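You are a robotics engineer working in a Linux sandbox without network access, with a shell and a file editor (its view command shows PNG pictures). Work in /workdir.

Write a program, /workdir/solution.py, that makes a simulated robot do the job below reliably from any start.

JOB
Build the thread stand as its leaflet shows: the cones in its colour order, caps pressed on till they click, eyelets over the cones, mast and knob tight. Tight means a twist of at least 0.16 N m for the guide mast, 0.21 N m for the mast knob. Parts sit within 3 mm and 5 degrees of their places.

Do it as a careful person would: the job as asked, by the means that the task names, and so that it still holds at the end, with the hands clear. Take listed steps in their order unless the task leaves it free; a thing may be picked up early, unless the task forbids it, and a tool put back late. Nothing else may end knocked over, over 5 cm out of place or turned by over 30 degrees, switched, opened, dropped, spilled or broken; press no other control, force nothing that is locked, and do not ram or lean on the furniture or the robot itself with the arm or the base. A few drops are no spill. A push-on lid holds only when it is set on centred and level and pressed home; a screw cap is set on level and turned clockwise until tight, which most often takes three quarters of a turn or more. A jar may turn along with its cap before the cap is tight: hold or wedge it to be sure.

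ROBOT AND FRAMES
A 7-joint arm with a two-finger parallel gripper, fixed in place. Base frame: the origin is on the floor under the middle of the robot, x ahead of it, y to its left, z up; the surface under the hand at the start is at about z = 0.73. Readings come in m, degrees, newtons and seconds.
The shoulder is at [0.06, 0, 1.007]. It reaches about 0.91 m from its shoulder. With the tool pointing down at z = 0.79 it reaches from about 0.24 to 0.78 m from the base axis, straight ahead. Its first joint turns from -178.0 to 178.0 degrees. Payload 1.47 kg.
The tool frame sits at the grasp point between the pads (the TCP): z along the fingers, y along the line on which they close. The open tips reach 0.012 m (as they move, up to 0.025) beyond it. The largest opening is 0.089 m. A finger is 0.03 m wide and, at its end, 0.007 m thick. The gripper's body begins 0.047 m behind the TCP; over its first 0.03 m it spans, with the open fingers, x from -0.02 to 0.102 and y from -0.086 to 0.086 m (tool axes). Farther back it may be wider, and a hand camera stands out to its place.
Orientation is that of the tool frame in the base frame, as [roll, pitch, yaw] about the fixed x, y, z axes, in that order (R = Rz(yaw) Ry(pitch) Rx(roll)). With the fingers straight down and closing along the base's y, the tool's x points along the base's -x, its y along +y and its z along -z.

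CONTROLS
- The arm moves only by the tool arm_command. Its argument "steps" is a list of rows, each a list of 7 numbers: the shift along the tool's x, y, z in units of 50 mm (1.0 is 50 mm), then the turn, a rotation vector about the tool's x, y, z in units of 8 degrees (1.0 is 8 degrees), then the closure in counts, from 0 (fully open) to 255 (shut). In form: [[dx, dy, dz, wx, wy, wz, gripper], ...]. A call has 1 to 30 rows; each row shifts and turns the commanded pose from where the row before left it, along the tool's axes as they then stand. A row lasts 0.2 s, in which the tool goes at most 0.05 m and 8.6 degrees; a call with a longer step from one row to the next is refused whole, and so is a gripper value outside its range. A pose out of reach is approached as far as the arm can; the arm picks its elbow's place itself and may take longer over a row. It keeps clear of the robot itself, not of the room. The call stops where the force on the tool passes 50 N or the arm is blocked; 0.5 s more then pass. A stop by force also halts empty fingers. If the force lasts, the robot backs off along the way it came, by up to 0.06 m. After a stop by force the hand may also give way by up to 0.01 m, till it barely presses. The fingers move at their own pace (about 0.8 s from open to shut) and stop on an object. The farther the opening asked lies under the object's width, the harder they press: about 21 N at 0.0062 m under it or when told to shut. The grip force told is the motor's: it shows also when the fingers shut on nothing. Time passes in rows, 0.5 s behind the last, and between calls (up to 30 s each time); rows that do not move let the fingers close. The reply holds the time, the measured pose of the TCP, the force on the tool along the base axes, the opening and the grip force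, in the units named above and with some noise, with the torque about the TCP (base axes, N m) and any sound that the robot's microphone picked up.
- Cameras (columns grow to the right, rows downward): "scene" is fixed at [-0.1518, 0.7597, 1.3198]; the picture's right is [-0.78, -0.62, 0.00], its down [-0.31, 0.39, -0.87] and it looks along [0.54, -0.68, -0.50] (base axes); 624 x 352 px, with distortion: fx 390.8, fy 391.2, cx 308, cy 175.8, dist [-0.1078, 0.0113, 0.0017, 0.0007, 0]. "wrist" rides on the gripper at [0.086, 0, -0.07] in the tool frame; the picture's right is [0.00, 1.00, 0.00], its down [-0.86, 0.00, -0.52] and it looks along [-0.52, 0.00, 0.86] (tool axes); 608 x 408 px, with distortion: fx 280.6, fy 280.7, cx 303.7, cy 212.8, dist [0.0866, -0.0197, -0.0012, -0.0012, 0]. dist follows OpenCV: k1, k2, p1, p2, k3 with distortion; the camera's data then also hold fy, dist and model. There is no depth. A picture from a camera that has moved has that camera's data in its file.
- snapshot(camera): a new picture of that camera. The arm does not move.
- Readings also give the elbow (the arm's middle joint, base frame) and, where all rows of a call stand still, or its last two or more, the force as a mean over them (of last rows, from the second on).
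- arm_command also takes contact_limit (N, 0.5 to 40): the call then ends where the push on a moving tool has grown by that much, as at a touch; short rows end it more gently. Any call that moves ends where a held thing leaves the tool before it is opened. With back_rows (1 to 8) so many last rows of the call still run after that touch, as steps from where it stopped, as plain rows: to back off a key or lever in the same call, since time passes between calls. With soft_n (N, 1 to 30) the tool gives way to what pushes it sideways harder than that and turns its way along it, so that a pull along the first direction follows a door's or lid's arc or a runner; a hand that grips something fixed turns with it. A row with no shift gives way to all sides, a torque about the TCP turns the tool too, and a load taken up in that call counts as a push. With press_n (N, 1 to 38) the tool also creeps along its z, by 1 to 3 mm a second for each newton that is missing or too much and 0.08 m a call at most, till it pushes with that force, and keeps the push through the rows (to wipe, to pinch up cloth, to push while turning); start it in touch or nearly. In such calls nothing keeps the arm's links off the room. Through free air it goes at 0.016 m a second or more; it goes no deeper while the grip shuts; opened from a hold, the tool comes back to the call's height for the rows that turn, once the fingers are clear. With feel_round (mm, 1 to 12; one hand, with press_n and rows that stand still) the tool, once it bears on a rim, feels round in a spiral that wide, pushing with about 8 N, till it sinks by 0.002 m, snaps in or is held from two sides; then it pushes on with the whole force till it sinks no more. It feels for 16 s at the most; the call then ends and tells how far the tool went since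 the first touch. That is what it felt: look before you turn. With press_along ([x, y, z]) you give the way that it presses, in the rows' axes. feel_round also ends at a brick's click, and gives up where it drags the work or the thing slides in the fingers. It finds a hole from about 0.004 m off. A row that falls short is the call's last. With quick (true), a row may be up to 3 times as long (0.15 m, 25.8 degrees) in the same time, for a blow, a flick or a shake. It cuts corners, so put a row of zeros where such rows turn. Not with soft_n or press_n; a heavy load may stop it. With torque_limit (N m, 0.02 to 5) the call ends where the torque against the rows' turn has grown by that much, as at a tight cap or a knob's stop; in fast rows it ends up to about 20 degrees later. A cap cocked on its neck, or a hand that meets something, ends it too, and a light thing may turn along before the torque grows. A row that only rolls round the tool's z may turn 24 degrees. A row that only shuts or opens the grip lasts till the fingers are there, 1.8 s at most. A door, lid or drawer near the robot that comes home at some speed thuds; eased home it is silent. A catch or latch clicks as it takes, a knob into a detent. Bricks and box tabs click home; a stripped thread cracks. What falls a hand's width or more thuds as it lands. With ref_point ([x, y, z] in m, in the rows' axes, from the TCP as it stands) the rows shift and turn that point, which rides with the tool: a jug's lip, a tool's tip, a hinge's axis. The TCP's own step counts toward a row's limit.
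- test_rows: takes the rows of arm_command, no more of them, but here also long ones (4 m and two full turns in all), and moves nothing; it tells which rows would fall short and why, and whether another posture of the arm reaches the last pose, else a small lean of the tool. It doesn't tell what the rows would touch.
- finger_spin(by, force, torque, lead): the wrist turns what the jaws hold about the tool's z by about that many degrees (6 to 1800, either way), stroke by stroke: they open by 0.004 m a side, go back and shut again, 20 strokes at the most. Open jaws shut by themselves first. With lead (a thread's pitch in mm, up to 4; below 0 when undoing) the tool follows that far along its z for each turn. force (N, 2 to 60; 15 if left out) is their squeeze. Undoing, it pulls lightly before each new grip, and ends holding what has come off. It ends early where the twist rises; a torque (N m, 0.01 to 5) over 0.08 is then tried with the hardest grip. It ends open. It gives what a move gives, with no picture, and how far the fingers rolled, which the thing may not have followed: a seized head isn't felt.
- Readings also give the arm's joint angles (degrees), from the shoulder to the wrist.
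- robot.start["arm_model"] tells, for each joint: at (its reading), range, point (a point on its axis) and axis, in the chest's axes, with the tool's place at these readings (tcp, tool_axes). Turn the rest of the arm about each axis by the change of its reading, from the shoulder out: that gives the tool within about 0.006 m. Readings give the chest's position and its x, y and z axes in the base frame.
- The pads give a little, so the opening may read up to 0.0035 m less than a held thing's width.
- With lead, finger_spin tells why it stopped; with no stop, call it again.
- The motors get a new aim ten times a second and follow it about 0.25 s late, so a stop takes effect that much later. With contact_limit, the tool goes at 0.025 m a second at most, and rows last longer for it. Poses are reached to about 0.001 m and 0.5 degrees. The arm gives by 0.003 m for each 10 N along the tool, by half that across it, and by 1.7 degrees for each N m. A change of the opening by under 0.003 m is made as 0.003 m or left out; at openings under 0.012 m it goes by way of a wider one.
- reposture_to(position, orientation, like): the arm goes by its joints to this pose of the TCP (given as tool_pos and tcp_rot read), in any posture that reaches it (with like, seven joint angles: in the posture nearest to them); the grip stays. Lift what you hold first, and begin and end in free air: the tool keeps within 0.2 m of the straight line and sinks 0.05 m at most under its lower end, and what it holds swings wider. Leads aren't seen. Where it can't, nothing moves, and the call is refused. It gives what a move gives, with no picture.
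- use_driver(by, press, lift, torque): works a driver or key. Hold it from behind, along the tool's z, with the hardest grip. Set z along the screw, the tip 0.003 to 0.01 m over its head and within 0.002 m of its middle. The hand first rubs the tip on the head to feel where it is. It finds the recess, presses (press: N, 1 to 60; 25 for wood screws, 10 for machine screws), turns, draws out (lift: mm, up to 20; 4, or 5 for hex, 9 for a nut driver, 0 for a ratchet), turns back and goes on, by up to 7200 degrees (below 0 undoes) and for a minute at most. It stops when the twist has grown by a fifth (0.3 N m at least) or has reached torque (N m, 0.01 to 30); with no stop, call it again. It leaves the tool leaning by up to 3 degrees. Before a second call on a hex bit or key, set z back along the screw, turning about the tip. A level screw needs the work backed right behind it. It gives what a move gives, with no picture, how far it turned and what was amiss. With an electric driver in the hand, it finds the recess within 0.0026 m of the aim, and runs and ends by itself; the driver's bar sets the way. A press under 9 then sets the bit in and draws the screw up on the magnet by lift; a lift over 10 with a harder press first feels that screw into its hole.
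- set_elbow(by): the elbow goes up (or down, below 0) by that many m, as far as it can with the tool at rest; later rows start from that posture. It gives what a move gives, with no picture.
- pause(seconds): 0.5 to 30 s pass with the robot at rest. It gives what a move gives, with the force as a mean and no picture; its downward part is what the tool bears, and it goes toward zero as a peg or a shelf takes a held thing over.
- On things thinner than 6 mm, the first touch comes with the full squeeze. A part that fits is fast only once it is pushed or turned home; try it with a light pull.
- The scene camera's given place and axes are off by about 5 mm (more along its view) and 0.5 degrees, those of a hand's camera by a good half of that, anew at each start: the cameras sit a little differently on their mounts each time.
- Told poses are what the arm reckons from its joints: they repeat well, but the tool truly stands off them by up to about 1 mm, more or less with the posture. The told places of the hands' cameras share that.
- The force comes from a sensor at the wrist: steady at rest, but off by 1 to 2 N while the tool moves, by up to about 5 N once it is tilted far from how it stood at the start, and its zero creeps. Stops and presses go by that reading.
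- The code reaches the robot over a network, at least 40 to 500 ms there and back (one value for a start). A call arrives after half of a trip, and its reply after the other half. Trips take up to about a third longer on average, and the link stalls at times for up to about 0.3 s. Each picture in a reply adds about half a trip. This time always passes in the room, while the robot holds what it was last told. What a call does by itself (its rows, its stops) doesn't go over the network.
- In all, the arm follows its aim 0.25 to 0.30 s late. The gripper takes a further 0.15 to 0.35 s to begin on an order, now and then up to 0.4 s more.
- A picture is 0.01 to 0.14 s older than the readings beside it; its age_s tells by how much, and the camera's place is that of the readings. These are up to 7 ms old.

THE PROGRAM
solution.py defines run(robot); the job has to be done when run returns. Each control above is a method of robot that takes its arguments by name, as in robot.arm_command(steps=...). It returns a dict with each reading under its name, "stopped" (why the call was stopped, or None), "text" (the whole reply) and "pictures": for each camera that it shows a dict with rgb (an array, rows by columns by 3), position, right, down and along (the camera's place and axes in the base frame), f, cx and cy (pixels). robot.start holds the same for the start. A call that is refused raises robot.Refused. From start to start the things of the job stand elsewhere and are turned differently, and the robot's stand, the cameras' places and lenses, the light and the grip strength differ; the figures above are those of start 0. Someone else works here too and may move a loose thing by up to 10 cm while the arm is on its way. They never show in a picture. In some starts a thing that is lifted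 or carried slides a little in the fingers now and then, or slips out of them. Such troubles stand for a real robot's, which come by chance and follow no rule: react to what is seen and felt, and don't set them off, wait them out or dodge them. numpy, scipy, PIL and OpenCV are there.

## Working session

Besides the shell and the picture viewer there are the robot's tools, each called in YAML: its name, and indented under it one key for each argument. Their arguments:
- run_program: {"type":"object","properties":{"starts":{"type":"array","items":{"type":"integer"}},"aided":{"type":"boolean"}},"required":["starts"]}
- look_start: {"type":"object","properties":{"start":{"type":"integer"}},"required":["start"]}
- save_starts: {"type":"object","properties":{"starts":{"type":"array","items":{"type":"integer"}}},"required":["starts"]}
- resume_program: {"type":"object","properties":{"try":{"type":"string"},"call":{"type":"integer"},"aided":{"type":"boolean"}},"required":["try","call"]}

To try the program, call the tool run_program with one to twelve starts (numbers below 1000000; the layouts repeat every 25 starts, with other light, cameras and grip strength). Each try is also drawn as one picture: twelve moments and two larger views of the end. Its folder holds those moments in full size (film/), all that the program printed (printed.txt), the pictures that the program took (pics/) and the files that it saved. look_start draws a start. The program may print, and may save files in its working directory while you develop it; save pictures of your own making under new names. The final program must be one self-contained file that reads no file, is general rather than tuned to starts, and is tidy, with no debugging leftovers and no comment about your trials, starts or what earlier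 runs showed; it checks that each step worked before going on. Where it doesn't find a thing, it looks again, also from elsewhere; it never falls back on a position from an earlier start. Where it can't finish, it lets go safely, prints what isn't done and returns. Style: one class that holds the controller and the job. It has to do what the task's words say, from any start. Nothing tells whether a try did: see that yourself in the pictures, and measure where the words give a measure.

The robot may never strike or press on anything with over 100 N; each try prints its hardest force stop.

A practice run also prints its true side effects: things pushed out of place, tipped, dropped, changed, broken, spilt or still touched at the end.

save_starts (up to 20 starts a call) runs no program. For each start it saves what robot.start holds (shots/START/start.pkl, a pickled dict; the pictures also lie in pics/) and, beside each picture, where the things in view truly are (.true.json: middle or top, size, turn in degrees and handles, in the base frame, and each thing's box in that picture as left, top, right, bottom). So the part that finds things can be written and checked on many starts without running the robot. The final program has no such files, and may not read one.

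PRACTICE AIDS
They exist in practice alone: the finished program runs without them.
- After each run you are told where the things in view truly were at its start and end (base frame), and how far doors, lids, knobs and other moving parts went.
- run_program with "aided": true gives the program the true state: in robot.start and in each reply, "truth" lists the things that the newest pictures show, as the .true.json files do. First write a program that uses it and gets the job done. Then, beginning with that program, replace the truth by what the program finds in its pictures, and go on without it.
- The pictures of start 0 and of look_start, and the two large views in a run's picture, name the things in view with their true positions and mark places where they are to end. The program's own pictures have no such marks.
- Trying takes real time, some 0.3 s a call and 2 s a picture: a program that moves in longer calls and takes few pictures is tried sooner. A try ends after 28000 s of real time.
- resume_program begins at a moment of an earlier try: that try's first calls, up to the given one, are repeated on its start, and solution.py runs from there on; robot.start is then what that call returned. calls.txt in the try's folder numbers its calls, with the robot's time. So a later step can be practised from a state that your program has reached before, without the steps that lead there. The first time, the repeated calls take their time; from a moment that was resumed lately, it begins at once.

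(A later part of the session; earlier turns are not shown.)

```bash
cd /workdir && ls && cat mk.sh && cat dbg/cfg.json && wc -l src/*.py dbg/z_debug.py && ls runs 2>/dev/null | tail -5
```

```text
__pycache__
cal0.py
dbg
dev.py
ev.pk
ev.py
lg.sh
m0.npy
meas.py
mk.sh
mounts.pk
pics
runs
sheet.py
shots
solution.py
src
src_013
src_017
src_018
src_019
start0
t1.py
t10.py
t11.py
t12.py
t13.py
t2.py
t20.py
t21.py
t22.py
t23.py
t24.py
t25.py
t3.py
t30.py
t31.py
t32.py
t33.py
t34.py
t35.py
t36.py
t37.py
t38.py
t39.py
t4.py
t40.py
t41.py
t42.py
t43.py
t44.py
t45.py
t46.py
t47.py
t48.py
t49.py
t5.py
t50.py
t51.py
t52.py
t53.py
t54.py
t55.py
t6.py
t7.py
t8.py
t9.py
top.log
tv.py
v
vis.py
#!/bin/sh
cd /workdir
if [ "$1" = final ]; then cat src/*.py > solution.py; else cat src/*.py dbg/z_debug.py > solution.py; fi
python3 -m py_compile solution.py && wc -l solution.py
{"resume": {}, "only": ["mast", "guide"], "drops": {"0": {"guide": 3}, "1": {"guide": 3}, "2": {"guide": 3}, "3": {"guide": 3}, "4": {"guide": 3}, "5": {"guide": 3}, "6": {"guide": 3}, "7": {"guide": 3}, "8": {"guide": 3}, "9": {"guide": 3}, "10": {"guide": 3}, "11": {"guide": 3}}}   245 src/a_head.py
   576 src/b_vision.py
   111 src/c_arm.py
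   919 src/d_job.py
   115 dbg/z_debug.py
  1966 total
020_start5
020_start6
020_start7
020_start8
020_start9
```

```bash
cd /workdir && cat src/a_head.py
```

```text
"""Builds the thread stand as its leaflet shows.

Lengths are in mm, angles in degrees and forces in N. A pose is a pair (position, rotation matrix).
Parts are found by matching the outlines of their known shapes to pictures of the wrist camera.
"""
from types import SimpleNamespace as Record

import cv2
import numpy as np
from scipy.spatial.transform import Rotation

UP = np.array([0.0, 0.0, 1.0])
TOOL_DOWN = np.diag([-1.0, 1.0, -1.0])

CAMERA = np.array([86.0, 0.0, -70.0])
SHOULDER = np.array([60.0, 0.0, 0.0])

TABLE_Z = 730.0
MAT_THICKNESS = 9.0
BASE_THICKNESS = 25.0
HOLES = [np.array([0.0, y, 0.0]) for y in (114, 38, -38, -114)]
STUD = np.array([60.0, 0.0, 0.0])
COLOURS = ('red', 'yellow', 'blue', 'green')

# Hue of each paint as (log R/G, log G/B), and the saturation below which a pixel is not that paint.
HUES = {'red': (1.0, 0.02, 0.08), 'yellow': (0.27, 0.96, 0.28), 'blue': (-0.42, -0.91, 0.05),
        'green': (-0.82, 0.57, 0.06), 'orange': (0.73, 0.68, 0.27)}

# What a mark looks like, going outward: paint ends, paint begins, a dark hole ends, anything changes, nothing does.
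PAINT, INLAY, HOLE, ANY, PLAIN = range(5)
# The edges of a turned body: a rim or a wall against the background, or a crease between two faces.
RIM, WALL, CREASE = range(3)


# ---------------------------------------------------------------- geometry

def unit(v):
    return v / np.maximum(np.linalg.norm(v, axis=-1, keepdims=True), 1e-9)


def turned(vector):
    """Rotation matrix (or matrices) of a rotation vector in degrees."""
    return Rotation.from_rotvec(vector, degrees=True).as_matrix()


def angle_between(a, b):
    return np.degrees(np.arccos(np.clip(np.sum(unit(a) * unit(b), -1), -1, 1)))


def heading(v):
    return np.degrees(np.arctan2(v[..., 1], v[..., 0]))


def compose(a, b):
    return a[0] + a[1] @ b[0], a[1] @ b[1]


def inverse(a):
    return -a[1].T @ a[0], a[1].T


def placed(pose, points):
    return pose[0] + np.asarray(points, float) @ pose[1].T


def lifted(pose, height):
    return pose[0] + np.multiply.outer(height, UP), pose[1]


def spun(pose, angles):
    """A pose turned about its own z axis by each of these angles."""
    return np.tile(pose[0], (len(angles), 1)), pose[1] @ turned(np.multiply.outer(angles, UP))


def rotation_vector(rotation):
    return Rotation.from_matrix(rotation).as_rotvec(degrees=True)


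def wrapped(angle):
    return (angle + 180) % 360 - 180


def box_points(low, high, step):
    """Points on the surface of a box."""
    axes = [np.linspace(a, b, int(np.ceil(abs(b - a) / step)) + 1) for a, b in zip(low, high)]
    grid = np.stack(np.meshgrid(*axes), -1).reshape(-1, 3)
    return grid[((grid == low) | (grid == high)).any(1)]


# ---------------------------------------------------------------- shapes

def ring(centre, radius, face=1, kind=HOLE, weight=2.0, count=16):
    """Edge marks (point, tangent, outward, facing, length, kind) round a circle that faces up or down."""
    t = np.arange(count) * 2 * np.pi / count
    out = np.c_[np.cos(t), np.sin(t), 0 * t]
    rest = np.tile([0, 0, face, weight * 2 * np.pi * radius / count, kind], (count, 1))
    return np.c_[centre + radius * out, np.cross(UP, out), out, rest]


def border(corners, kind, count, weight=1.0):
    """Edge marks along a flat polygon whose corners run counter-clockwise."""
    corners = np.array(corners, float)
    face = unit(np.cross(corners[1] - corners[0], corners[2] - corners[1]))
    marks = []
    for a, b in zip(corners, np.roll(corners, -1, 0)):
        rest = np.r_[unit(b - a), np.cross(unit(b - a), face), face, weight * np.linalg.norm(b - a) / count, kind]
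        marks += [np.r_[a + (b - a) * (k + 0.5) / count, rest] for k in range(count)]
    return np.array(marks)


def lathe_samples(profile, creases):
    """Places where a turned body can show an edge, as rows of z, radius, angle (or the side, on a wall), the
    sort of edge, length, and the normals (radial, axial) of the faces below and above."""
    rows = []
    line = np.array([(profile[0][0], 0), *profile, (profile[-1][0], 0)], float)
    along = np.diff(line, axis=0)
    normals = unit(along * [1, -1])
    for (z, r), below, above, (dz, dr) in zip(line[1:-1], normals, normals[1:], along[1:]):
        sorts = [RIM] * bool(below[0] * above[1] - below[1] * above[0] > 0.15) + [CREASE] * (z in creases)
        count = 2 * int(np.clip(r, 6, 14))
        rows += [(z, r, (k + 0.5) * 2 * np.pi / count, sort, 2 * np.pi * r / count, *below, *above)
                 for k in range(count) for sort in sorts]
        count = int(np.sqrt(dz) + 0.3) if dz > 4 else 0
        rows += [(z + dz * (k + 0.5) / count, r + dr * (k + 0.5) / count, side, WALL, dz / count, *above, *above)
                 for k in range(count) for side in (-1, 1)]
    return np.array(rows)


def lathe_points(profile, step):
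    points = []
    line = np.array([(profile[0][0], 0), *profile, (profile[-1][0], 0)], float)
    for a, b in zip(line, line[1:]):
        for z, r in np.linspace(a, b, int(np.linalg.norm(b - a) / step) + 2):
            t = np.linspace(0, 2 * np.pi, int(2 * np.pi * r / step) + 3)[1:]
            points.append(np.c_[r * np.cos(t), r * np.sin(t), z + 0 * t])
    return np.vstack(points)


def make_shape(paint, profile=None, marks=(), boxes=(), solid=None, fuzz=0.0, creases=(), painted=np.inf):
    """A rigid thing: a turned body about its z axis, painted up to some height, further edge marks, and boxes
    that take up room."""
    solid = solid or profile
    dense, sparse = (np.vstack([lathe_points(solid, step) if solid else np.zeros((0, 3))] +
                               [box_points(low, high, step) for low, high in boxes]) for step in (1.4, 6))
    length = solid[-1][0] if solid else 0.0
    return Record(paint=paint, profile=profile, samples=lathe_samples(profile, creases) if profile else None,
                  marks=np.vstack([np.zeros((0, 14)), *marks]), dense=dense, sparse=sparse, length=length,
                  middle=UP * length / 2, radius=max(r for _, r in solid) if solid else 0.0, fuzz=fuzz,
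                  painted=-np.inf if paint == 'steel' else painted)


def altered(shape, **changes):
    return Record(**{**vars(shape), **changes})


def rectangle(x0, x1, y, z=0.0):
    return [(x0, -y, z), (x1, -y, z), (x1, y, z), (x0, y, z)]


def cone_shape(colour):
    winding = [(9.5, 27.2), (92.5, 19.2), (96, 16.5), (96.1, 11), (104, 11)]
    return make_shape(colour, [(6, 24), *winding], [ring(UP * 104, 6.7), ring(UP * 3, 20, -1, INLAY, 0.5)],
                      solid=[(0, 20), *winding], fuzz=3.0, creases=(96.1, 104), painted=96)


SHAPES = {
    'mast': make_shape('steel', [(0, 13), (15, 13), (21, 8), (144, 8), (144, 13), (173, 13), (173, 6), (189.5, 6),
                                 (189.5, 4), (204.7, 4), (206, 2.8)], creases=(15, 21, 173, 206)),
    'pin': make_shape('steel', [(0, 5), (1, 6), (141, 6), (142, 5)],
                      [ring(UP * 142, 4.9, 1, ANY, 2, 12), ring(UP * 0, 4.9, -1, ANY, 2, 12)]),
    'seat': make_shape('white', [(0, 28), (4, 28), (4, 17), (24, 13)], [ring(UP * 24, 6.5), ring(UP * 0, 6.5, -1)]),
    'cap': make_shape('orange', [(0, 13.9), (15.2, 13.9), (18, 11.1)],
                      [ring(UP * 0, 6, -1), ring(UP * 0, 13.9, -1, ANY, 0.4), ring(UP * 15.2, 13.9, 1, ANY, 0.4),
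                       ring(UP * 18, 6, 1, PLAIN, 1, 8)]),
    'knob': make_shape('red', [(6, 15), (19.5, 15), (22, 9.5)],
                       [ring(UP * 3, 10, -1, INLAY, 1), ring(UP * 19.5, 15, 1, ANY, 0.4), ring(UP * 21, 9, 1, PLAIN, 1, 8)],
                       solid=[(0, 10), (6, 10), (6, 15), (19.5, 15), (22, 9.5)]),
    'guide': make_shape('white', [(0, 14), (20, 14)],
                        [ring(UP * 20, 6.3), ring(UP * 0, 6.3, -1),
                         *(ring(hole + [-60, 0, 13], 5.75, 1, INLAY, 1, 12) for hole in HOLES),
                         *(ring(hole + [-60, 0, 1], 3, -1, HOLE, 2, 8) for hole in HOLES),
                         border(rectangle(-69, -51, 128.3, 12.4), PAINT, 8, 0.2),
                         border(rectangle(-69, -51, 128.3, 1)[::-1], PAINT, 8, 0.2)],
                        [((-69, -128, 0), (-51, 128, 13)), ((-51, -8, 0), (-12, 8, 13))]),
    **{colour: cone_shape(colour) for colour in COLOURS}}
# From close by, every crease shows, while a part in the hand's shadow hardly shows its paint.
CLOSE_SHAPES = {
    **SHAPES,
    'pin': make_shape('steel', SHAPES['pin'].profile, [ring(UP * 142, 4.9, 1, ANY, 3, 28), ring(UP * 0, 4.9, -1, ANY, 3, 28)]),
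    'seat': make_shape('white', SHAPES['seat'].profile, SHAPES['seat'].marks, creases=(0, 4, 24)),
    'cap': make_shape('orange', SHAPES['cap'].profile, [ring(UP * 0, 6, -1)], creases=(0, 15.2, 18)),
    'knob': make_shape('red', [(0, 10), (6, 10), *SHAPES['knob'].profile], [ring(UP * 0, 4, -1)], creases=(0, 6, 19.5, 22))}
BASE = make_shape('steel', marks=[ring(hole, 6.1, count=24) for hole in HOLES])
PLATE = make_shape('steel', marks=[border(rectangle(-38, 78, 152), ANY, 12)], boxes=[((-38, -152, -1), (78, 152, 0))])
MAT_EDGE = make_shape('grey', marks=[border(rectangle(-1, 0, 125), PAINT, 40)[40:80]])

GUIDE_BY_BAR = altered(SHAPES['guide'], middle=np.array([-60.0, 0.0, 7.0]))
BRASS_BOSS = make_shape('yellow', [(0, 10), (6, 10)])
PIN_END = make_shape('steel', [(118, 6), (141, 6), (142, 5)], [ring(UP * 142, 4.9, 1, ANY, 2, 12)])

# The leaflet leans back from its lower edge. Its picture of the finished stand shows the cones in this patch.
LEAFLET_CONES = np.array([(0.491 * up, y, 0.871 * up + 3) for up in range(26, 58) for y in range(40, 166)])
LEAFLET = make_shape('white', marks=[border([(0, 212, 3), (0, -212, 3), (147, -212, 264), (147, 212, 264)], PAINT, 16)],
                     boxes=[((x, -214, 1.78 * x + 12), (x + 3, 214, 1.78 * x + 13)) for x in range(-2, 147, 3)] +
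                     [((147, -214, 274), (220, 214, 275))])

# What the parts stand in or lie on at first, from the mat up.
GUIDE_REST = 12.0
STANDS = {'pin': box_points((-15, -23, 24), (15, 23, 25), 1.4), 'mast': box_points((-24, -24, 15), (24, 24, 16), 1.4),
          'guide': np.vstack([box_points((x0, y - w, 0), (x1, y + w, GUIDE_REST), 1.4)
                              for x0, x1, y, w in ((-19, 19, 0, 20), (-80, -40, 75, 5), (-80, -40, -75, 5))])}


def hold(point, width, bite, turn=(0, 0, 0)):
    """A place to grip a part: the point between the pads, the width there, how far the fingertips reach past it, and
    the turn that takes the part's y to the line on which the fingers close."""
    return Record(point=np.array(point, float) if np.ndim(point) else UP * point, width=width, bite=bite, axes=turned(turn))


def handling(holds, leans, rim, entered, home, hover=40, guide_in=0, push=8):
    """The holds of a part, of which the first is for fitting it, and how far the hand may lean then. How it is
    fitted, as heights of its foot over the base: where it meets its counterpart, where it is surely on, and where
    it ends."""
    return Record(holds=holds, leans=leans, rim=rim, entered=entered, home=home, hover=hover, guide_in=guide_in, push=push)


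SLIGHT_LEANS = (0, -10, 10, -20, -30)
STEEP_LEANS = SLIGHT_LEANS + (-40, -50, -60)
ANY_LEAN = np.arange(-180, 180, 6.0)
BAR_HOLDS = [hold((-60, y, 7), width, 6, turn) for y in (-76, 76) for width, turn in ((18, (0, 0, 90)), (12, (90, 0, 0)))]
HANDLING = {
    'mast': handling([hold(158, 26, 15), hold(120, 16, 10), hold(80, 16, 10)], (0,), rim=12, entered=7.5, home=0, push=6),
    'pin': handling([hold(119, 12, 23), hold(95, 12, 12), hold(71, 12, 12)], STEEP_LEANS, rim=0, entered=-7, home=-20, push=6),
    'seat': handling([hold(16, 32, 10), hold(2, 56, 9)], SLIGHT_LEANS, rim=122, entered=90, home=0, hover=70, push=4),
    **dict.fromkeys(COLOURS, handling([hold(86, 42, 12), hold(50, 47, 12), hold(20, 53, 12)], STEEP_LEANS, rim=122,
                                      entered=30, home=4, hover=25, push=4)),
    'cap': handling([hold(10, 28, 8)], SLIGHT_LEANS, rim=122, entered=115, home=110, push=6),
    'guide': handling([hold((-30.5, 0, 7), 16, 5), hold(10, 28, 8), *BAR_HOLDS], (0, -10, 10, -20, 20), rim=189,
                      entered=177, home=173, hover=50, guide_in=17, push=4),
    'knob': handling([hold(14, 30, 7.5)], (0,), rim=206, entered=202.5, home=193)}

THREAD_PITCH = 1.25
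# Twists to try in turn: the fingers of a weak gripper slip before the first. All are more than the job asks.
TWISTS = {'mast': (0.34, 0.28, 0.22), 'knob': (0.40, 0.33, 0.27)}
KNOB_FREE_TURN = 2040  # The knob runs this far before it begins to clamp the guide.
```

```bash
cd /workdir && sed -n 1,300p src/b_vision.py
```

```text
# ---------------------------------------------------------------- the hand

def fingertip(opening):
    """How far the fingers reach beyond the TCP."""
    return float(np.interp(opening, [28, 54, 70, 89], [23.5, 21.5, 17.5, 11.5]))


def finger_boxes(opening):
    tip, y = fingertip(opening), opening / 2
    knee = [np.interp(opening, [0, 28, 55, 89], v) for v in ([52, 65, 76, 88], [-40, -48, -55, -71])]
    boxes = [((-15, y, tip - 41), (15, y + 7, tip)), ((-10, y + 7, tip - 41), (10, y + 14, tip - 9)),
             ((-15, y, tip - 60), (15, y + 17, tip - 41))]
    for a, b in np.linspace((y + 17, tip - 43), knee, 5)[1:]:
        boxes.append(((-7, a - 12, b - 14), (7, a, b + 2)))
    return [(np.multiply(low, (1, side, 1)), np.multiply(high, (1, side, 1)))
            for low, high in boxes for side in (-1, 1)]


HAND_BODY = np.vstack([box_points(*box) for box in (
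    ((-25, -53, -70), (25, 53, -47), 8), ((-31, -53, -110), (31, 53, -70), 10), ((-38, -53, -170), (40, 53, -110), 12),
    ((74, -14, -101), (109, 14, -66), 8), ((36, -6, -125), (76, 6, -100), 10), ((-59, -20, -123), (-34, 20, -83), 10))] +
    [lathe_points([(-310, 80), (-220, 80), (-220, 56), (-170, 56)], 17)])


def hand_points(opening):
    return np.vstack([HAND_BODY] + [box_points(low, high, 8) for low, high in finger_boxes(opening)])


# ---------------------------------------------------------------- pictures

def make_view(picture, tool, opening, mount):
    """A picture without its distortion, with the camera's pose and the pixels that the fingers leave free."""
    f, centre = picture['f'], np.array([picture['cx'], picture['cy']])
    lens = np.array([[f, 0, centre[0]], [0, picture.get('fy', f), centre[1]], [0, 0, 1]])
    ideal = np.array([[f, 0, centre[0]], [0, f, centre[1]], [0, 0, 1]])
    size = picture['rgb'].shape[1::-1]
    maps = cv2.initUndistortRectifyMap(lens, np.array(picture.get('dist', np.zeros(5)), float), None, ideal, size,
                                       cv2.CV_32FC1)
    rgb = cv2.remap(picture['rgb'].astype(np.float32), *maps, cv2.INTER_CUBIC, borderMode=cv2.BORDER_REPLICATE)
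    logs = np.log(rgb[::4, ::4].reshape(-1, 3).clip(0) + 10)
    tints = logs - logs.mean(1, keepdims=True)
    greys = tints[(np.abs(tints).max(1) < 0.11) & (logs.mean(1) > 4.3)]
    if len(greys) > 300:
        rgb = (rgb + 10) * np.exp(-np.median(greys, 0)) - 10
    axes = Rotation.from_matrix(np.array([picture['right'], picture['down'], picture['along']]).T).as_matrix()
    view = Record(rgb=rgb.clip(0, 255), f=f, centre=centre, told=(np.array(picture['position']) * 1000, axes),
                  tool=tool, layers={})
    remount(view, mount)
    view.free = ((maps[0] > 1) & (maps[0] < size[0] - 2) & (maps[1] > 1) & (maps[1] < size[1] - 2)).astype(np.uint8)
    for low, high in finger_boxes(opening):
        corners = project(view, placed(tool, box_points(low, high, 1000)))
        cv2.fillConvexPoly(view.free, cv2.convexHull(corners.astype(np.int32)), 0)
    view.free = cv2.erode(view.free, np.ones((5, 5), np.uint8), borderValue=0)
    return view


def remount(view, mount):
    view.eye, view.axes = compose(view.told, mount)


def covered(views, parts):
    """The views without the pixels that these parts cover."""
    copies = [Record(**{**vars(view), 'free': view.free.copy()}) for view in views]
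    for view in copies:
        for part in parts:
            for points in np.array_split(placed(part.pose, part.shape.sparse), 12 if part.kind == 'guide' else 1):
                points = points[(points - view.eye) @ view.axes[:, 2] > 20]
                if len(points):
                    cv2.fillConvexPoly(view.free, cv2.convexHull(project(view, points).astype(np.int32)), 0)
    return copies


def project(view, points):
    q = (points - view.eye) @ view.axes
    return q[..., :2] / np.maximum(q[..., 2:], 1.0) * view.f + view.centre


def on_level(view, pixels, z):
    """Where the rays through these pixels meet the height z."""
    rays = np.c_[(pixels - view.centre) / view.f, np.ones(len(pixels))] @ view.axes.T
    return view.eye + rays * ((z - view.eye[2]) / np.minimum(rays[:, 2:], -1e-3))


def sample(image, pixels, how=cv2.INTER_LINEAR):
    flat = np.clip(pixels, -9, 4000).astype(np.float32).reshape(-1, 2)
    rows = np.resize(flat, (len(flat) // 256 + 1, 256, 2))
    values = cv2.remap(image, rows, None, how).reshape(-1, *image.shape[2:])
    return values[:len(flat)].reshape(pixels.shape[:-1] + image.shape[2:])


def likeness(logs, paint):
    """How much log colours look like a paint; it falls by 1 or more at a clear edge of such a part."""
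    if paint in ('white', 'steel'):
        return logs.min(-1) / 0.25
    rg, gb = logs[..., 0] - logs[..., 1], logs[..., 1] - logs[..., 2]
    if paint == 'grey':
        return -np.hypot(rg, gb) / 0.2
    a, b, least = HUES[paint]
    return np.clip((a * rg + b * gb - 1.5 * np.abs(b * rg - a * gb) - least) / 0.13, 0, 5)


def layer(view, paint):
    """The picture's log colours and its likeness to a paint, as four channels."""
    if paint not in view.layers:
        logs = np.log(cv2.GaussianBlur(view.rgb, (0, 0), 0.6) + 10)
        view.layers = {paint: np.dstack([logs, likeness(logs, paint)]).astype(np.float32)}
    return view.layers[paint]


def contour(shape, positions, rotations, eye):
    """The edges of a shape in many poses as seen from eye: points, outward normals across the line of
    sight, the length that each stands for (0 where hidden) and their kinds."""
    eye = np.einsum('nji,nj->ni', rotations, eye - positions)[:, None]
    marks = shape.marks
    sight = unit(eye - marks[:, :3])
    across = np.cross(marks[:, 3:6], sight)
    points = np.broadcast_to(marks[:, :3], sight.shape)
    normals = unit(across) * np.sign(np.sum(across * marks[:, 6:9], -1, keepdims=True))
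    facing = np.sum(sight * marks[:, 9:12], -1)
    lengths = marks[:, 12] * np.linalg.norm(across, axis=-1) * np.clip(facing * 5 - 0.5, 0, 1)
    kinds = marks[:, 13]
    if shape.profile:
        z, r, angle, sort, length, r0, z0, r1, z1 = shape.samples.T
        reach, rise = np.hypot(eye[..., 0], eye[..., 1]) + 1e-6, eye[..., 2] - z
        graze = (r - rise * z1 / np.maximum(r1, 1e-6)) / reach
        angle = np.where(sort == WALL, angle * np.arccos(np.clip(graze, -1, 1)), angle)
        out, side = reach * np.cos(angle) - r, reach * np.sin(angle)
        below, above = r0 * out + z0 * rise > 0, r1 * out + z1 * rise > 0
        seen = np.choose(sort.astype(int), [below != above, np.abs(graze) < 1, below & above])
        nearest = -r * out / (out ** 2 + side ** 2 + 1e-6)
        rise = np.where(np.abs(rise) < 1e-6, 1e-6, rise)
        for t, radius in [((level - z) / rise, radius) for level, radius in shape.profile] + \
                [(nearest, np.interp(z + nearest * rise, *np.transpose(shape.profile), 0.2, 0.2))]:
            seen &= ((r + t * out) ** 2 + (t * side) ** 2 > (radius - 0.2) ** 2) | ((sort == CREASE) & (t < 1e-3))
        flat = np.hypot(out, rise)
        sign = np.copysign(1 / flat, rise * (r0 + r1) - out * (z0 + z1))
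        shown = np.where(sort == WALL, np.abs(side), flat) / np.hypot(flat, side)
        angle = angle + np.arctan2(eye[..., 1], eye[..., 0])
        cos, sin = np.cos(angle), np.sin(angle)
        points = np.hstack([points, np.stack([r * cos, r * sin, z + 0 * cos], -1)])
        normals = np.hstack([normals, np.stack([rise * cos, rise * sin, -out], -1) * sign[..., None]])
        lengths = np.hstack([lengths, length * shown * seen])
        kinds = np.r_[kinds, np.where(z > shape.painted, ANY, PAINT)]
    back = rotations.transpose(0, 2, 1)
    return points @ back + positions[:, None], normals @ back, lengths, kinds.astype(int)


def contrast(inner, outer, kinds):
    """How well the step between two samples of a layer fits each kind of edge, from -1 to 1."""
    step = inner - outer
    change = np.linalg.norm(step[..., :3], axis=-1) / 0.25
    ways = [step[..., 3], -step[..., 3], -step[..., :3].mean(-1) / 0.4, change, 1.5 - change / 1.5]
    return np.clip(np.choose(kinds, ways), -1, 1)


def match(shape, positions, rotations, views, gap=0.0):
    """For each pose, how much edge the pictures bear out (less what they lack), and how much is in view."""
    support, total = np.zeros(len(positions)), np.zeros(len(positions))
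    for view in views:
        rows = np.nonzero(np.abs(project(view, positions + rotations @ shape.middle) - view.centre).max(1) <
                          view.centre[0] + (100 if shape.profile else 1e9))[0]
        for part in np.array_split(rows, len(rows) // 2000 + 1) if len(rows) else ():
            points, normals, lengths, kinds = contour(shape, positions[part], rotations[part], view.eye)
            pose, mark = np.nonzero(lengths)
            points, normals = points[pose, mark], normals[pose, mark]
            least = np.maximum(gap, shape.fuzz * (kinds[mark, None] == PAINT))
            shift = normals * np.maximum((points - view.eye) @ view.axes[:, 2:] * 1.5 / view.f, least)
            inner, outer = project(view, points - shift), project(view, points + shift)
            weight = lengths[pose, mark] * sample(view.free, outer, cv2.INTER_NEAREST)
            image = layer(view, shape.paint)
            fit = contrast(sample(image, inner), sample(image, outer), kinds[mark])
            shown = np.bincount(pose, weight, len(part))
            support[part] += np.maximum(np.bincount(pose, weight * (fit - 0.35), len(part)), -0.1 * shown)
            total[part] += shown
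    return support, total


def quality(shape, pose, views):
    """The share of a part's edges that the two most telling pictures show; about 0.9 at its true pose."""
    scores = sorted((match(shape, pose[0][None], pose[1][None], [view]) for view in views), key=lambda s: -s[0][0])
    support, total = np.sum([score for score in scores if score[1][0] > 20][:2] or [[[0], [0]]], 0)[:, 0]
    return float(support / total + 0.35) if total else 0.0


def evidence(shape, pose, views):
    """How many of a part's edge points lie within about a pixel of a clear edge in the pictures."""
    edges = [measure_edges(shape, pose, view, 2, True)[2:] for view in views]
    return float(sum(np.sum(weights * np.exp(-offsets ** 2 / 1.5)) for offsets, weights in edges))


def climb(shape, pose, views, spread, frame=np.eye(3), rounds=6, count=160):
    """Random search round a pose. The spread gives shifts and turns about the axes of frame."""
    random = np.random.default_rng(0)
    middles, rotations = placed(pose, shape.middle)[None], pose[1][None]
    for k in range(rounds):
        steps = random.normal(size=(count, 6)) * spread * 0.62 ** k
        steps[0] = 0
        parents = np.arange(count) % len(middles)
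        middles = middles[parents] + steps[:, :3] @ frame.T
        rotations = turned(steps[:, 3:] @ frame.T) @ rotations[parents]
        support, _ = match(shape, middles - rotations @ shape.middle, rotations, views, 2.5 * 0.7 ** k)
        best = np.argsort(-support)[:5]
        middles, rotations = middles[best], rotations[best]
    return middles[0] - rotations[0] @ shape.middle, rotations[0]


def measure_edges(shape, pose, view, reach, masked):
    """Finds each edge to a fraction of a pixel: points, normals (pixels per mm), offsets (pixels), weights."""
    points, normals, lengths, kinds = contour(shape, pose[0][None], pose[1][None], view.eye)
    pixels = project(view, points[0])
    keep = (lengths[0] > 0) & (kinds != PLAIN) & (np.abs(pixels - view.centre) < view.centre - 8).all(1)
    if masked:
        keep &= sample(view.free, pixels, cv2.INTER_NEAREST) > 0
    points, normals, lengths, kinds, pixels = points[0, keep], normals[0, keep], lengths[0, keep], kinds[keep], pixels[keep]
    if not keep.any():
        return points, normals, lengths, lengths
    scale = view.f / ((points - view.eye) @ view.axes[:, 2])
    tangents = unit(np.cross(normals, points - view.eye))
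    offsets = np.arange(-reach - 0.75, reach + 0.76, 0.25)
    steps = (offsets[:, None, None, None] * normals + np.array([-1.0, 0, 1])[:, None, None] * tangents) / scale[:, None]
    colours = sample(view.rgb, project(view, points + steps), cv2.INTER_CUBIC).mean(1).clip(0)
    logs = np.log(colours + 10)
    tones = np.dstack([logs, likeness(logs, shape.paint)])
    slope = np.linalg.norm(colours[4:] - colours[:-4], axis=-1)
    offsets = offsets[2:-2]
    merit = slope * (0.3 + 0.7 * (contrast(tones[:-4], tones[4:], kinds) > 0)) / (1 + (offsets[:, None] / reach) ** 2)
    peaks = (slope[1:-1] >= slope[2:]) & (slope[1:-1] > slope[:-2])
    k, n = (merit[1:-1] * peaks).argmax(0) + 1, np.arange(len(points))
    a, b, c = slope[k - 1, n], slope[k, n], slope[k + 1, n]
    found = offsets[k] + 0.125 * np.clip((a - c) / np.minimum(a - 2 * b + c, -1e-6), -2, 2)
    weights = peaks[k - 1, n] * np.clip(b / 15, 0, 1) ** 2 * np.clip(lengths * scale / 4, 0, 1)
    return points, normals * scale[:, None], found, weights


def refine(shape, pose, views, slack, frame=np.eye(3), prior=None, mount=None, masked=True, reaches=(3, 2, 1.5, 1.5)):
    """Least-squares fit of a pose to the edges in the pictures. The slack tells how far it may lie off the
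    prior, in shifts and turns about the axes of frame. Given the camera's mount, it fits that as well."""
    prior = prior or pose
    slack = np.r_[slack, 0.15, [4.0] * 3 + [0.5] * 3 if mount else [1e-4] * 6]
    swell = 0.0
    for reach in reaches:
        middle, rows, misses, weights = placed(pose, shape.middle), [], [], []
        for view in views:
            points, normals, found, weight = measure_edges(shape, pose, view, reach, masked)
            rows.append(np.c_[normals @ frame, np.radians(np.cross(points - middle, normals) @ frame),
                              np.ones(len(points)), -normals @ view.axes,
                              -np.radians(np.cross(points - view.eye, normals) @ view.axes)])
            misses.append(found - swell)
            weights.append(weight)
        rows, misses, weights = np.vstack(rows), np.concatenate(misses), np.concatenate(weights)
        off = np.r_[(middle - placed(prior, shape.middle)) @ frame,
                    rotation_vector(pose[1] @ prior[1].T) @ frame, swell,
                    np.r_[mount[0], rotation_vector(mount[1])] if mount else np.zeros(6)]
        step = np.zeros(13)
        for width in (reach, reach / 2, reach / 3, reach / 4):
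            trust = rows.T * weights / (1 + ((misses - rows @ step) / width) ** 2) / 0.7 ** 2
            step = np.linalg.solve(trust @ rows + np.diag(slack ** -2), trust @ misses - off / slack ** 2)
        rotation = turned(frame @ step[3:6]) @ pose[1]
        pose = middle + frame @ step[:3] - rotation @ shape.middle, rotation
        swell += step[6]
        if mount:
            mount = compose(mount, (step[7:10], turned(step[10:])))
            for view in views:
                remount(view, mount)
    return (pose, mount) if mount else pose


def dark_dots(view, z, diameter):
    """Pixels of the round dark spots of this size at the height z."""
    logs = np.log(cv2.GaussianBlur(view.rgb.mean(2), (0, 0), 0.8) + 10)
    around = cv2.morphologyEx(logs, cv2.MORPH_CLOSE, np.ones((41, 41), np.uint8))
    count, labels, stats, pixels = cv2.connectedComponentsWithStats(((around - logs > 0.6) * view.free).astype(np.uint8))
    dots = []
    for k in range(1, count):
        if stats[k, 4] > 8:
            left, top, width, height = stats[k, :4]
            outline = on_level(view, np.argwhere(labels[top:top + height, left:left + width] == k)[:, ::-1] + [left, top], z)
            sizes = 4 * np.sqrt(np.linalg.eigvalsh(np.cov(outline[:, :2].T)).clip(0))
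            if np.all(np.abs(sizes / diameter - 1) < 0.35):
                dots.append(pixels[k])
    return np.reshape(dots, (-1, 2))


def straight_lines(view, z):
    """The long straight edges in a picture, as pairs of points at the height z."""
    lines = cv2.createLineSegmentDetector().detect(view.rgb.mean(2).astype(np.uint8))[0]
    if lines is None:
        return np.zeros((0, 2, 3))
    lines = lines.reshape(-1, 2, 2)
    lines = lines[sample(view.free, lines.mean(1), cv2.INTER_NEAREST) > 0]
    ends = on_level(view, lines.reshape(-1, 2), z).reshape(-1, 2, 3)
    return ends[np.abs(np.linalg.norm(ends[:, 1] - ends[:, 0], axis=1) - 110) < 80]


# ---------------------------------------------------------------- height maps

MAP_CELL = 2.0
MAP_CORNER = np.array([-400.0, -1000.0])
```

```bash
cd /workdir && sed -n 300,580p src/b_vision.py
```

```text
MAP_CORNER = np.array([-400.0, -1000.0])
MAP_SIZE = (760, 1000)


def cells(points):
    index = np.rint((points[..., :2] - MAP_CORNER) / MAP_CELL).astype(int)
    return index[..., 0].clip(0, MAP_SIZE[0] - 1), index[..., 1].clip(0, MAP_SIZE[1] - 1)


def raised(heights, *clouds):
    """A copy of a height map with these points added."""
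    heights = heights.copy()
    for points in clouds:
        np.maximum.at(heights, cells(points), points[:, 2].astype(np.float32))
    return heights


def widened(heights, reach):
    size = 2 * int(round(reach / MAP_CELL)) + 1
    return cv2.dilate(heights, cv2.getStructuringElement(cv2.MORPH_ELLIPSE, (size, size)))


def lift_needed(positions, rotations, points, heights, margins):
    """How much each pose has to rise for these points to clear a height map."""
    world = positions[:, None] + points @ rotations.transpose(0, 2, 1)
    return (heights[cells(world)] + margins - world[..., 2]).max(1).clip(0)


def facing(axes):
    """Rotations that take z to each of these axes by the shortest way."""
    across = np.cross(UP, axes) + [1e-9, 0, 0]
    return turned(across / np.linalg.norm(across, axis=-1, keepdims=True) * angle_between(UP, axes)[..., None])


def level_axes(angles):
    return np.c_[np.cos(np.radians(angles)), np.sin(np.radians(angles)), 0 * np.asarray(angles)]


def all_axes(count):
    """Directions spread evenly over the sphere."""
    rises = np.linspace(-1, 1, count)
    return level_axes(137.5 * np.arange(count)) * np.sqrt(1 - rises ** 2)[:, None] + np.outer(rises, UP)


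def lay_down(shape, spots, axes, ground):
    """Poses of a long part that lies over these spots along these level axes, leaning as the ground has it."""
    along = np.linspace(-0.5, 0.5, 13) * shape.length
    z, r = np.array(shape.profile).T
    under = ground[cells(spots[:, None] + along[:, None] * axes[:, None])] + np.interp(along + shape.length / 2, z, r)
    slopes = np.tan(np.radians(np.arange(-24, 25, 3)))
    heights = (under[:, None] - slopes[:, None] * along).max(2) + 1e-3 * np.abs(slopes)
    axes = unit(axes + slopes[heights.argmin(1)][:, None] * UP)
    return np.c_[spots[:, :2], heights.min(1)] - axes * shape.length / 2, facing(axes)


def resting_axes(kind, step):
    """The directions of the axis of a part that lies on its side on level ground."""
    slope = {'seat': -0.72, **dict.fromkeys(COLOURS, -0.096)}.get(kind, 0.0)
    return unit(level_axes(np.arange(0, 360, step)) + UP * slope)


def every(middles, rotations, shape):
    """Each of these rotations with the part's middle at each of these places."""
    middles, rotations = np.repeat(middles, len(rotations), 0), np.tile(rotations, (len(middles), 1, 1))
    return middles - rotations @ shape.middle, rotations


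def end_for_end(shape, pose):
    return placed(pose, UP * (shape.profile[0][0] + shape.profile[-1][0])), pose[1] * [1, -1, -1]


def depth_below_middle(shape, rotation):
    return -float(((shape.sparse - shape.middle) @ rotation[2]).min())


def paint_mask(kind, view, spots):
    """The pixels that could belong to a part: by its paint or, for the guide, by the hole in its hub."""
    paint = SHAPES[kind].paint
    tone = layer(view, paint)[..., 3]
    if paint == 'white':
        pixels = project(view, spots)
        shown = sample(tone, pixels)[sample(view.free, pixels, cv2.INTER_NEAREST) > 0]
        tone = tone - (np.median(shown) if len(shown) else 0.0)
    mask = ((tone > 0.6) * view.free).astype(np.uint8)
    if kind == 'guide':
        mask[:] = 0
        for pixel in dark_dots(view, np.median(spots[:, 2]) + 32, 12.6):
            cv2.circle(mask, np.rint(pixel).astype(int).tolist(), 3, 1, -1)
    return mask


def guesses(kind, views, spots, ground):
    """Families of poses in which a part could be resting on these spots, by what the pictures show."""
    shape = SHAPES[kind]
    masks = [cv2.dilate(paint_mask(kind, view, spots), np.ones((17, 17) if kind in COLOURS else (3, 3), np.uint8))
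             for view in views]

    def shown(points):
        votes, chances = np.sum([sample(np.dstack([mask, view.free]), project(view, points), cv2.INTER_NEAREST)
                                 for mask, view in zip(masks, views)], 0, int).T
        return points[votes >= np.clip(chances - 1, 1, 2)]

    if shape.paint == 'steel':
        return [every(spots + shape.middle, np.eye(3)[None], shape)]
    if kind == 'guide':
        tops = np.vstack([shown(spots + UP * lift) for lift in (20, 32)])
        return [every(tops - shape.middle, turned(np.arange(0, 360, 4)[:, None] * UP), shape)]
    standing = shown(spots + shape.middle)
    sides = facing(resting_axes(kind, 15 if kind in COLOURS else 30))
    lying = shown(spots + UP * depth_below_middle(shape, sides[0]))[::3 if shape.radius > 20 else 1]
    sideways = every(lying, sides, shape)
    if kind in COLOURS:
        sideways = lay_down(shape, np.repeat(lying, len(sides), 0), unit(sideways[1][:, :, 2] * [1, 1, 0]), ground)
    return [every(standing, np.eye(3)[None], shape), every(standing, facing(-UP[None]), shape), sideways]


def paint_votes(paint, size, views, spots):
    """A function that tells how well the pictures agree on a patch of paint of about this size at any points."""
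    blobs = []
    for view in views:
        tone = layer(view, paint)[..., 3].clip(max=None if paint == 'white' else 1.5)
        tone = np.where(view.free, tone, np.median(sample(tone, project(view, spots))))
        blobs.append(np.tanh(cv2.GaussianBlur(tone, (0, 0), size / 2) - cv2.GaussianBlur(tone, (0, 0), size * 2)))
    return lambda points: sum(sample(blob, project(view, points)) for blob, view in zip(blobs, views))


def room_above(spots, heights, reach, rise):
    """Points over these spots, up to a rise above the things that are within reach of them."""
    low, high = heights[cells(spots)] + 6, widened(heights, reach)[cells(spots)] + rise
    levels = np.arange(low.min(), high.max(), 5)
    spot, level = np.nonzero((levels >= low[:, None]) & (levels < high[:, None]))
    return np.c_[spots[spot, :2], levels[level]]


def caught(kind, views, spots, heights):
    """Poses of a part that is caught on other things: any way up, wherever the pictures best agree on its paint."""
    shape, middles = SHAPES[kind], []
    points = room_above(spots, heights, shape.length / 2 + shape.radius, shape.radius + 8)
    merits = paint_votes(shape.paint, shape.radius, views, spots)(points)
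    for count in (120, 60, 40, 40):
        distances = np.linalg.norm(points - points[merits.argmax()], axis=1)
        near = np.nonzero(distances < shape.length / 4 + 10)[0]
        middles.append(points[near[np.argsort(-merits[near])[:3 * count:3]]])
        merits[distances < shape.length / 2 + shape.radius] = -9
    return every(np.vstack(middles), facing(all_axes(240)), shape)


def white_bar(views, spots, heights):
    """The middle and the direction of the straight white thing, as long as the guide, that the pictures best agree on."""
    random, votes = np.random.default_rng(0), paint_votes('white', 6, views, spots)
    points = room_above(spots, heights, 70, 70)
    ends = random.choice(points[np.argsort(-votes(points))[:4000]], (2, 20000))
    for jitter in (10, 6, 3, 1.5, 0):
        middles, along = ends.mean(0), unit(ends[1] - ends[0] + 1e-6)
        bars = middles + np.multiply.outer(np.linspace(-120, 120, 25), along)
        scores = np.sum(votes(bars) * (bars[..., 2] > heights[cells(bars)] + 2), 0) * np.linalg.norm(along[:, :2], axis=1)
        ends = np.repeat(bars[[0, -1]][:, np.argsort(-scores)[:40]], 100, 1)
        ends += random.normal(size=ends.shape) * jitter
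    return ends[:, 0].mean(0), unit(ends[1, 0] - ends[0, 0])


def fallen_guide(views, spots, heights):
    """The guide's pose any way up: its arm may point any way round its bar. In doubt, it is the right way up."""
    shape, random, poses = GUIDE_BY_BAR, np.random.default_rng(0), []
    middle, along = white_bar(views, spots, heights)
    for axis in (along, -along):
        rotations = turned(np.outer(random.uniform(0, 360, 4000), axis)) @ facing(axis) @ turned([90, 0, 0])
        positions = middle + np.einsum('nij,nj->ni', rotations, random.normal(size=(4000, 3)) * [2, 10, 2] - shape.middle)
        for k in np.argsort(-match(shape, positions, rotations, views, 2.5)[0])[:3]:
            pose = climb(shape, (positions[k], rotations[k]), views, [2, 3, 2, 1, 5, 1], rotations[k])
            poses.append(refine(shape, pose, views, [3] * 6))
    return max(poses, key=lambda pose: quality(shape, pose, views) + 0.05 * pose[1][2, 2])


def fallen_rods(kind, views, level, ground, allowed):
    """Poses of a steel part that lies along one of the straight edges in the pictures."""
    ends = np.vstack([straight_lines(view, level) for view in views])
    ends = ends[allowed(ends.mean(1))]
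    along = unit(ends[:, 1] - ends[:, 0])
    steps = np.stack(np.meshgrid(np.arange(-60, 61, 12), np.arange(-12, 13, 4)), -1).reshape(-1, 2)
    middles = (ends.mean(1)[:, None] + steps @ np.stack([along, np.cross(UP, along)], 1)).reshape(-1, 3)
    return [lay_down(SHAPES[kind], middles, np.repeat(along, len(steps), 0) * way, ground)
            for way in ((1, -1) if kind == 'mast' else (1,))]


def overlap(shape, pose, other_shape, other_pose):
    """Whether a part would run into another one."""
    core = placed(pose, np.linspace(0.1, 0.9, 3 + int(shape.length / 8))[:, None] * UP * shape.length)
    other = np.vstack([other_shape.sparse, np.linspace(0, 1, 20)[:, None] * UP * other_shape.length])
    return np.linalg.norm(placed(inverse(other_pose), core)[:, None] - other, axis=-1).min() < 6.5


def merit(shape, positions, rotations, views, gap=0.0):
    """The share of edges that the pictures bear out, which counts for less where little of the part is in view."""
    support, total = match(shape, positions, rotations, views, gap)
    return support / (total + 6 * shape.radius + shape.length)


def apart(shape, poses, views, wanted):
    """The best of these poses that leave room for each other."""
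    chosen = []
    for pose in sorted(poses, key=lambda pose: -merit(shape, *spun(pose, [0.0]), views)[0]):
        if len(chosen) < wanted and not any(overlap(shape, pose, shape, other) for other in chosen):
            chosen.append(pose)
    return chosen


def search(shape, views, families, wanted, taken, earlier=()):
    """The best matches among the guessed poses that leave room for the parts taken and for each other.
    What the earlier pictures show as well belongs to the surroundings."""
    found = []
    for positions, rotations in families:
        support = merit(shape, positions, rotations, views, 2.5)
        order = np.argsort(-support)[:3000]
        if earlier:
            before, seen = match(shape, positions[order], rotations[order], earlier, 2.5)
            support[order] -= (before / (seen + 20) + 0.1).clip(0)
            order = order[np.argsort(-support[order])]
        tried = []
        for k in order[support[order] > 0][:600]:
            pose = positions[k], rotations[k]
            if len(tried) >= 2 * wanted + 3:
                break
            if any(np.linalg.norm(placed(pose, shape.middle) - middle) < 10 + shape.radius / 2 and
                   np.sum(pose[1] * rotation) > 2.4 for middle, rotation in tried):
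                continue
            if not any(overlap(shape, pose, *other) for other in taken):
                tried.append((placed(pose, shape.middle), pose[1]))
                swing = min(15.0, 300 / np.ptp(shape.sparse, axis=0).max())
                lean = swing * (0.5 if abs(pose[1][2, 2]) < 0.9 or shape.length < 30 else 0.0)
                pose = climb(shape, pose, views, [3, 3, 1.5, lean, lean, swing], rounds=5, count=100)
                grade = quality(shape, pose, views)
                if grade > 0.5 and (not earlier or quality(shape, pose, earlier) < grade - 0.2):
                    found.append(pose)
    return apart(shape, found, views, wanted)


def settle(kind, pose, views, floor):
    """The exact pose of a part from close pictures. It rests flat unless leaning fits them clearly better."""
    shape, close = SHAPES[kind], CLOSE_SHAPES[kind]

    def best_fit(starts, spread, slack):
        starts = [*starts, *(climb(shape, start, views, spread, count=100) for start in starts)]
        fits = [refine(close, start, views, slack) for start in starts]
        return max(((evidence(close, fit, views), fit) for fit in fits), key=lambda item: item[0])

    def flattened(start):
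        options = np.vstack([UP, -UP, resting_axes(kind, 1)])
        axis, middle = start[1][:, 2], placed(start, shape.middle)
        rest = options[np.argmax(options @ axis)]
        rotation = turned(unit(np.cross(axis, rest)) * angle_between(axis, rest)) @ start[1]
        middle[2] = floor[cells(middle)] + depth_below_middle(shape, rotation)
        return middle - rotation @ shape.middle, rotation

    swing = min(14.0, 300 / np.ptp(shape.sparse, axis=0).max())
    free_score, free = best_fit([pose], [1.5] * 3 + [swing] * 3, [3] * 3 + [swing] * 3)
    flat_score, flat = best_fit([flattened(pose), flattened(free)], [2, 2, 0, 0, 0, swing / 2], [3, 3, 0.3, 0.05, 0.05, swing])
    uneven = np.ptp(floor[cells(placed(free, shape.sparse))]) > 3
    return free if free_score > flat_score * (1.05 if uneven else 1.25) + 1 else flat


def settle_any_way(kind, pose, views, floor):
    """As settle. A cap or knob has much the same outline any way up, so other ways are tried unless it stands flat."""
    shape, first = SHAPES[kind], settle(kind, pose, views, floor)
    if kind not in ('cap', 'knob') or first[1][2, 2] > 0.9999:
        return first
    starts, axes = [end_for_end(shape, first)], all_axes(12000)
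    rotations, centre = facing(axes), UP * (shape.profile[0][0] + shape.length) / 2
    positions = placed(first, centre) + np.random.default_rng(0).normal(size=axes.shape) - rotations @ centre
    merits = merit(shape, positions, rotations, views, 1.0)
    for _ in range(5):
        starts.append((positions[merits.argmax()], rotations[merits.argmax()]))
        merits[axes @ axes[merits.argmax()] > 0.95] = -9
    poses = [first, *(settle(kind, start, views, floor) for start in starts)]
    exactness = np.array([evidence(CLOSE_SHAPES[kind], pose, views) for pose in poses])
    likely = [quality(shape, pose, views) + quality(BRASS_BOSS, pose, views) * (kind == 'knob') for pose in poses]
    return poses[np.argmax(likely + 0.3 * exactness / (exactness.max() + 1))]
```

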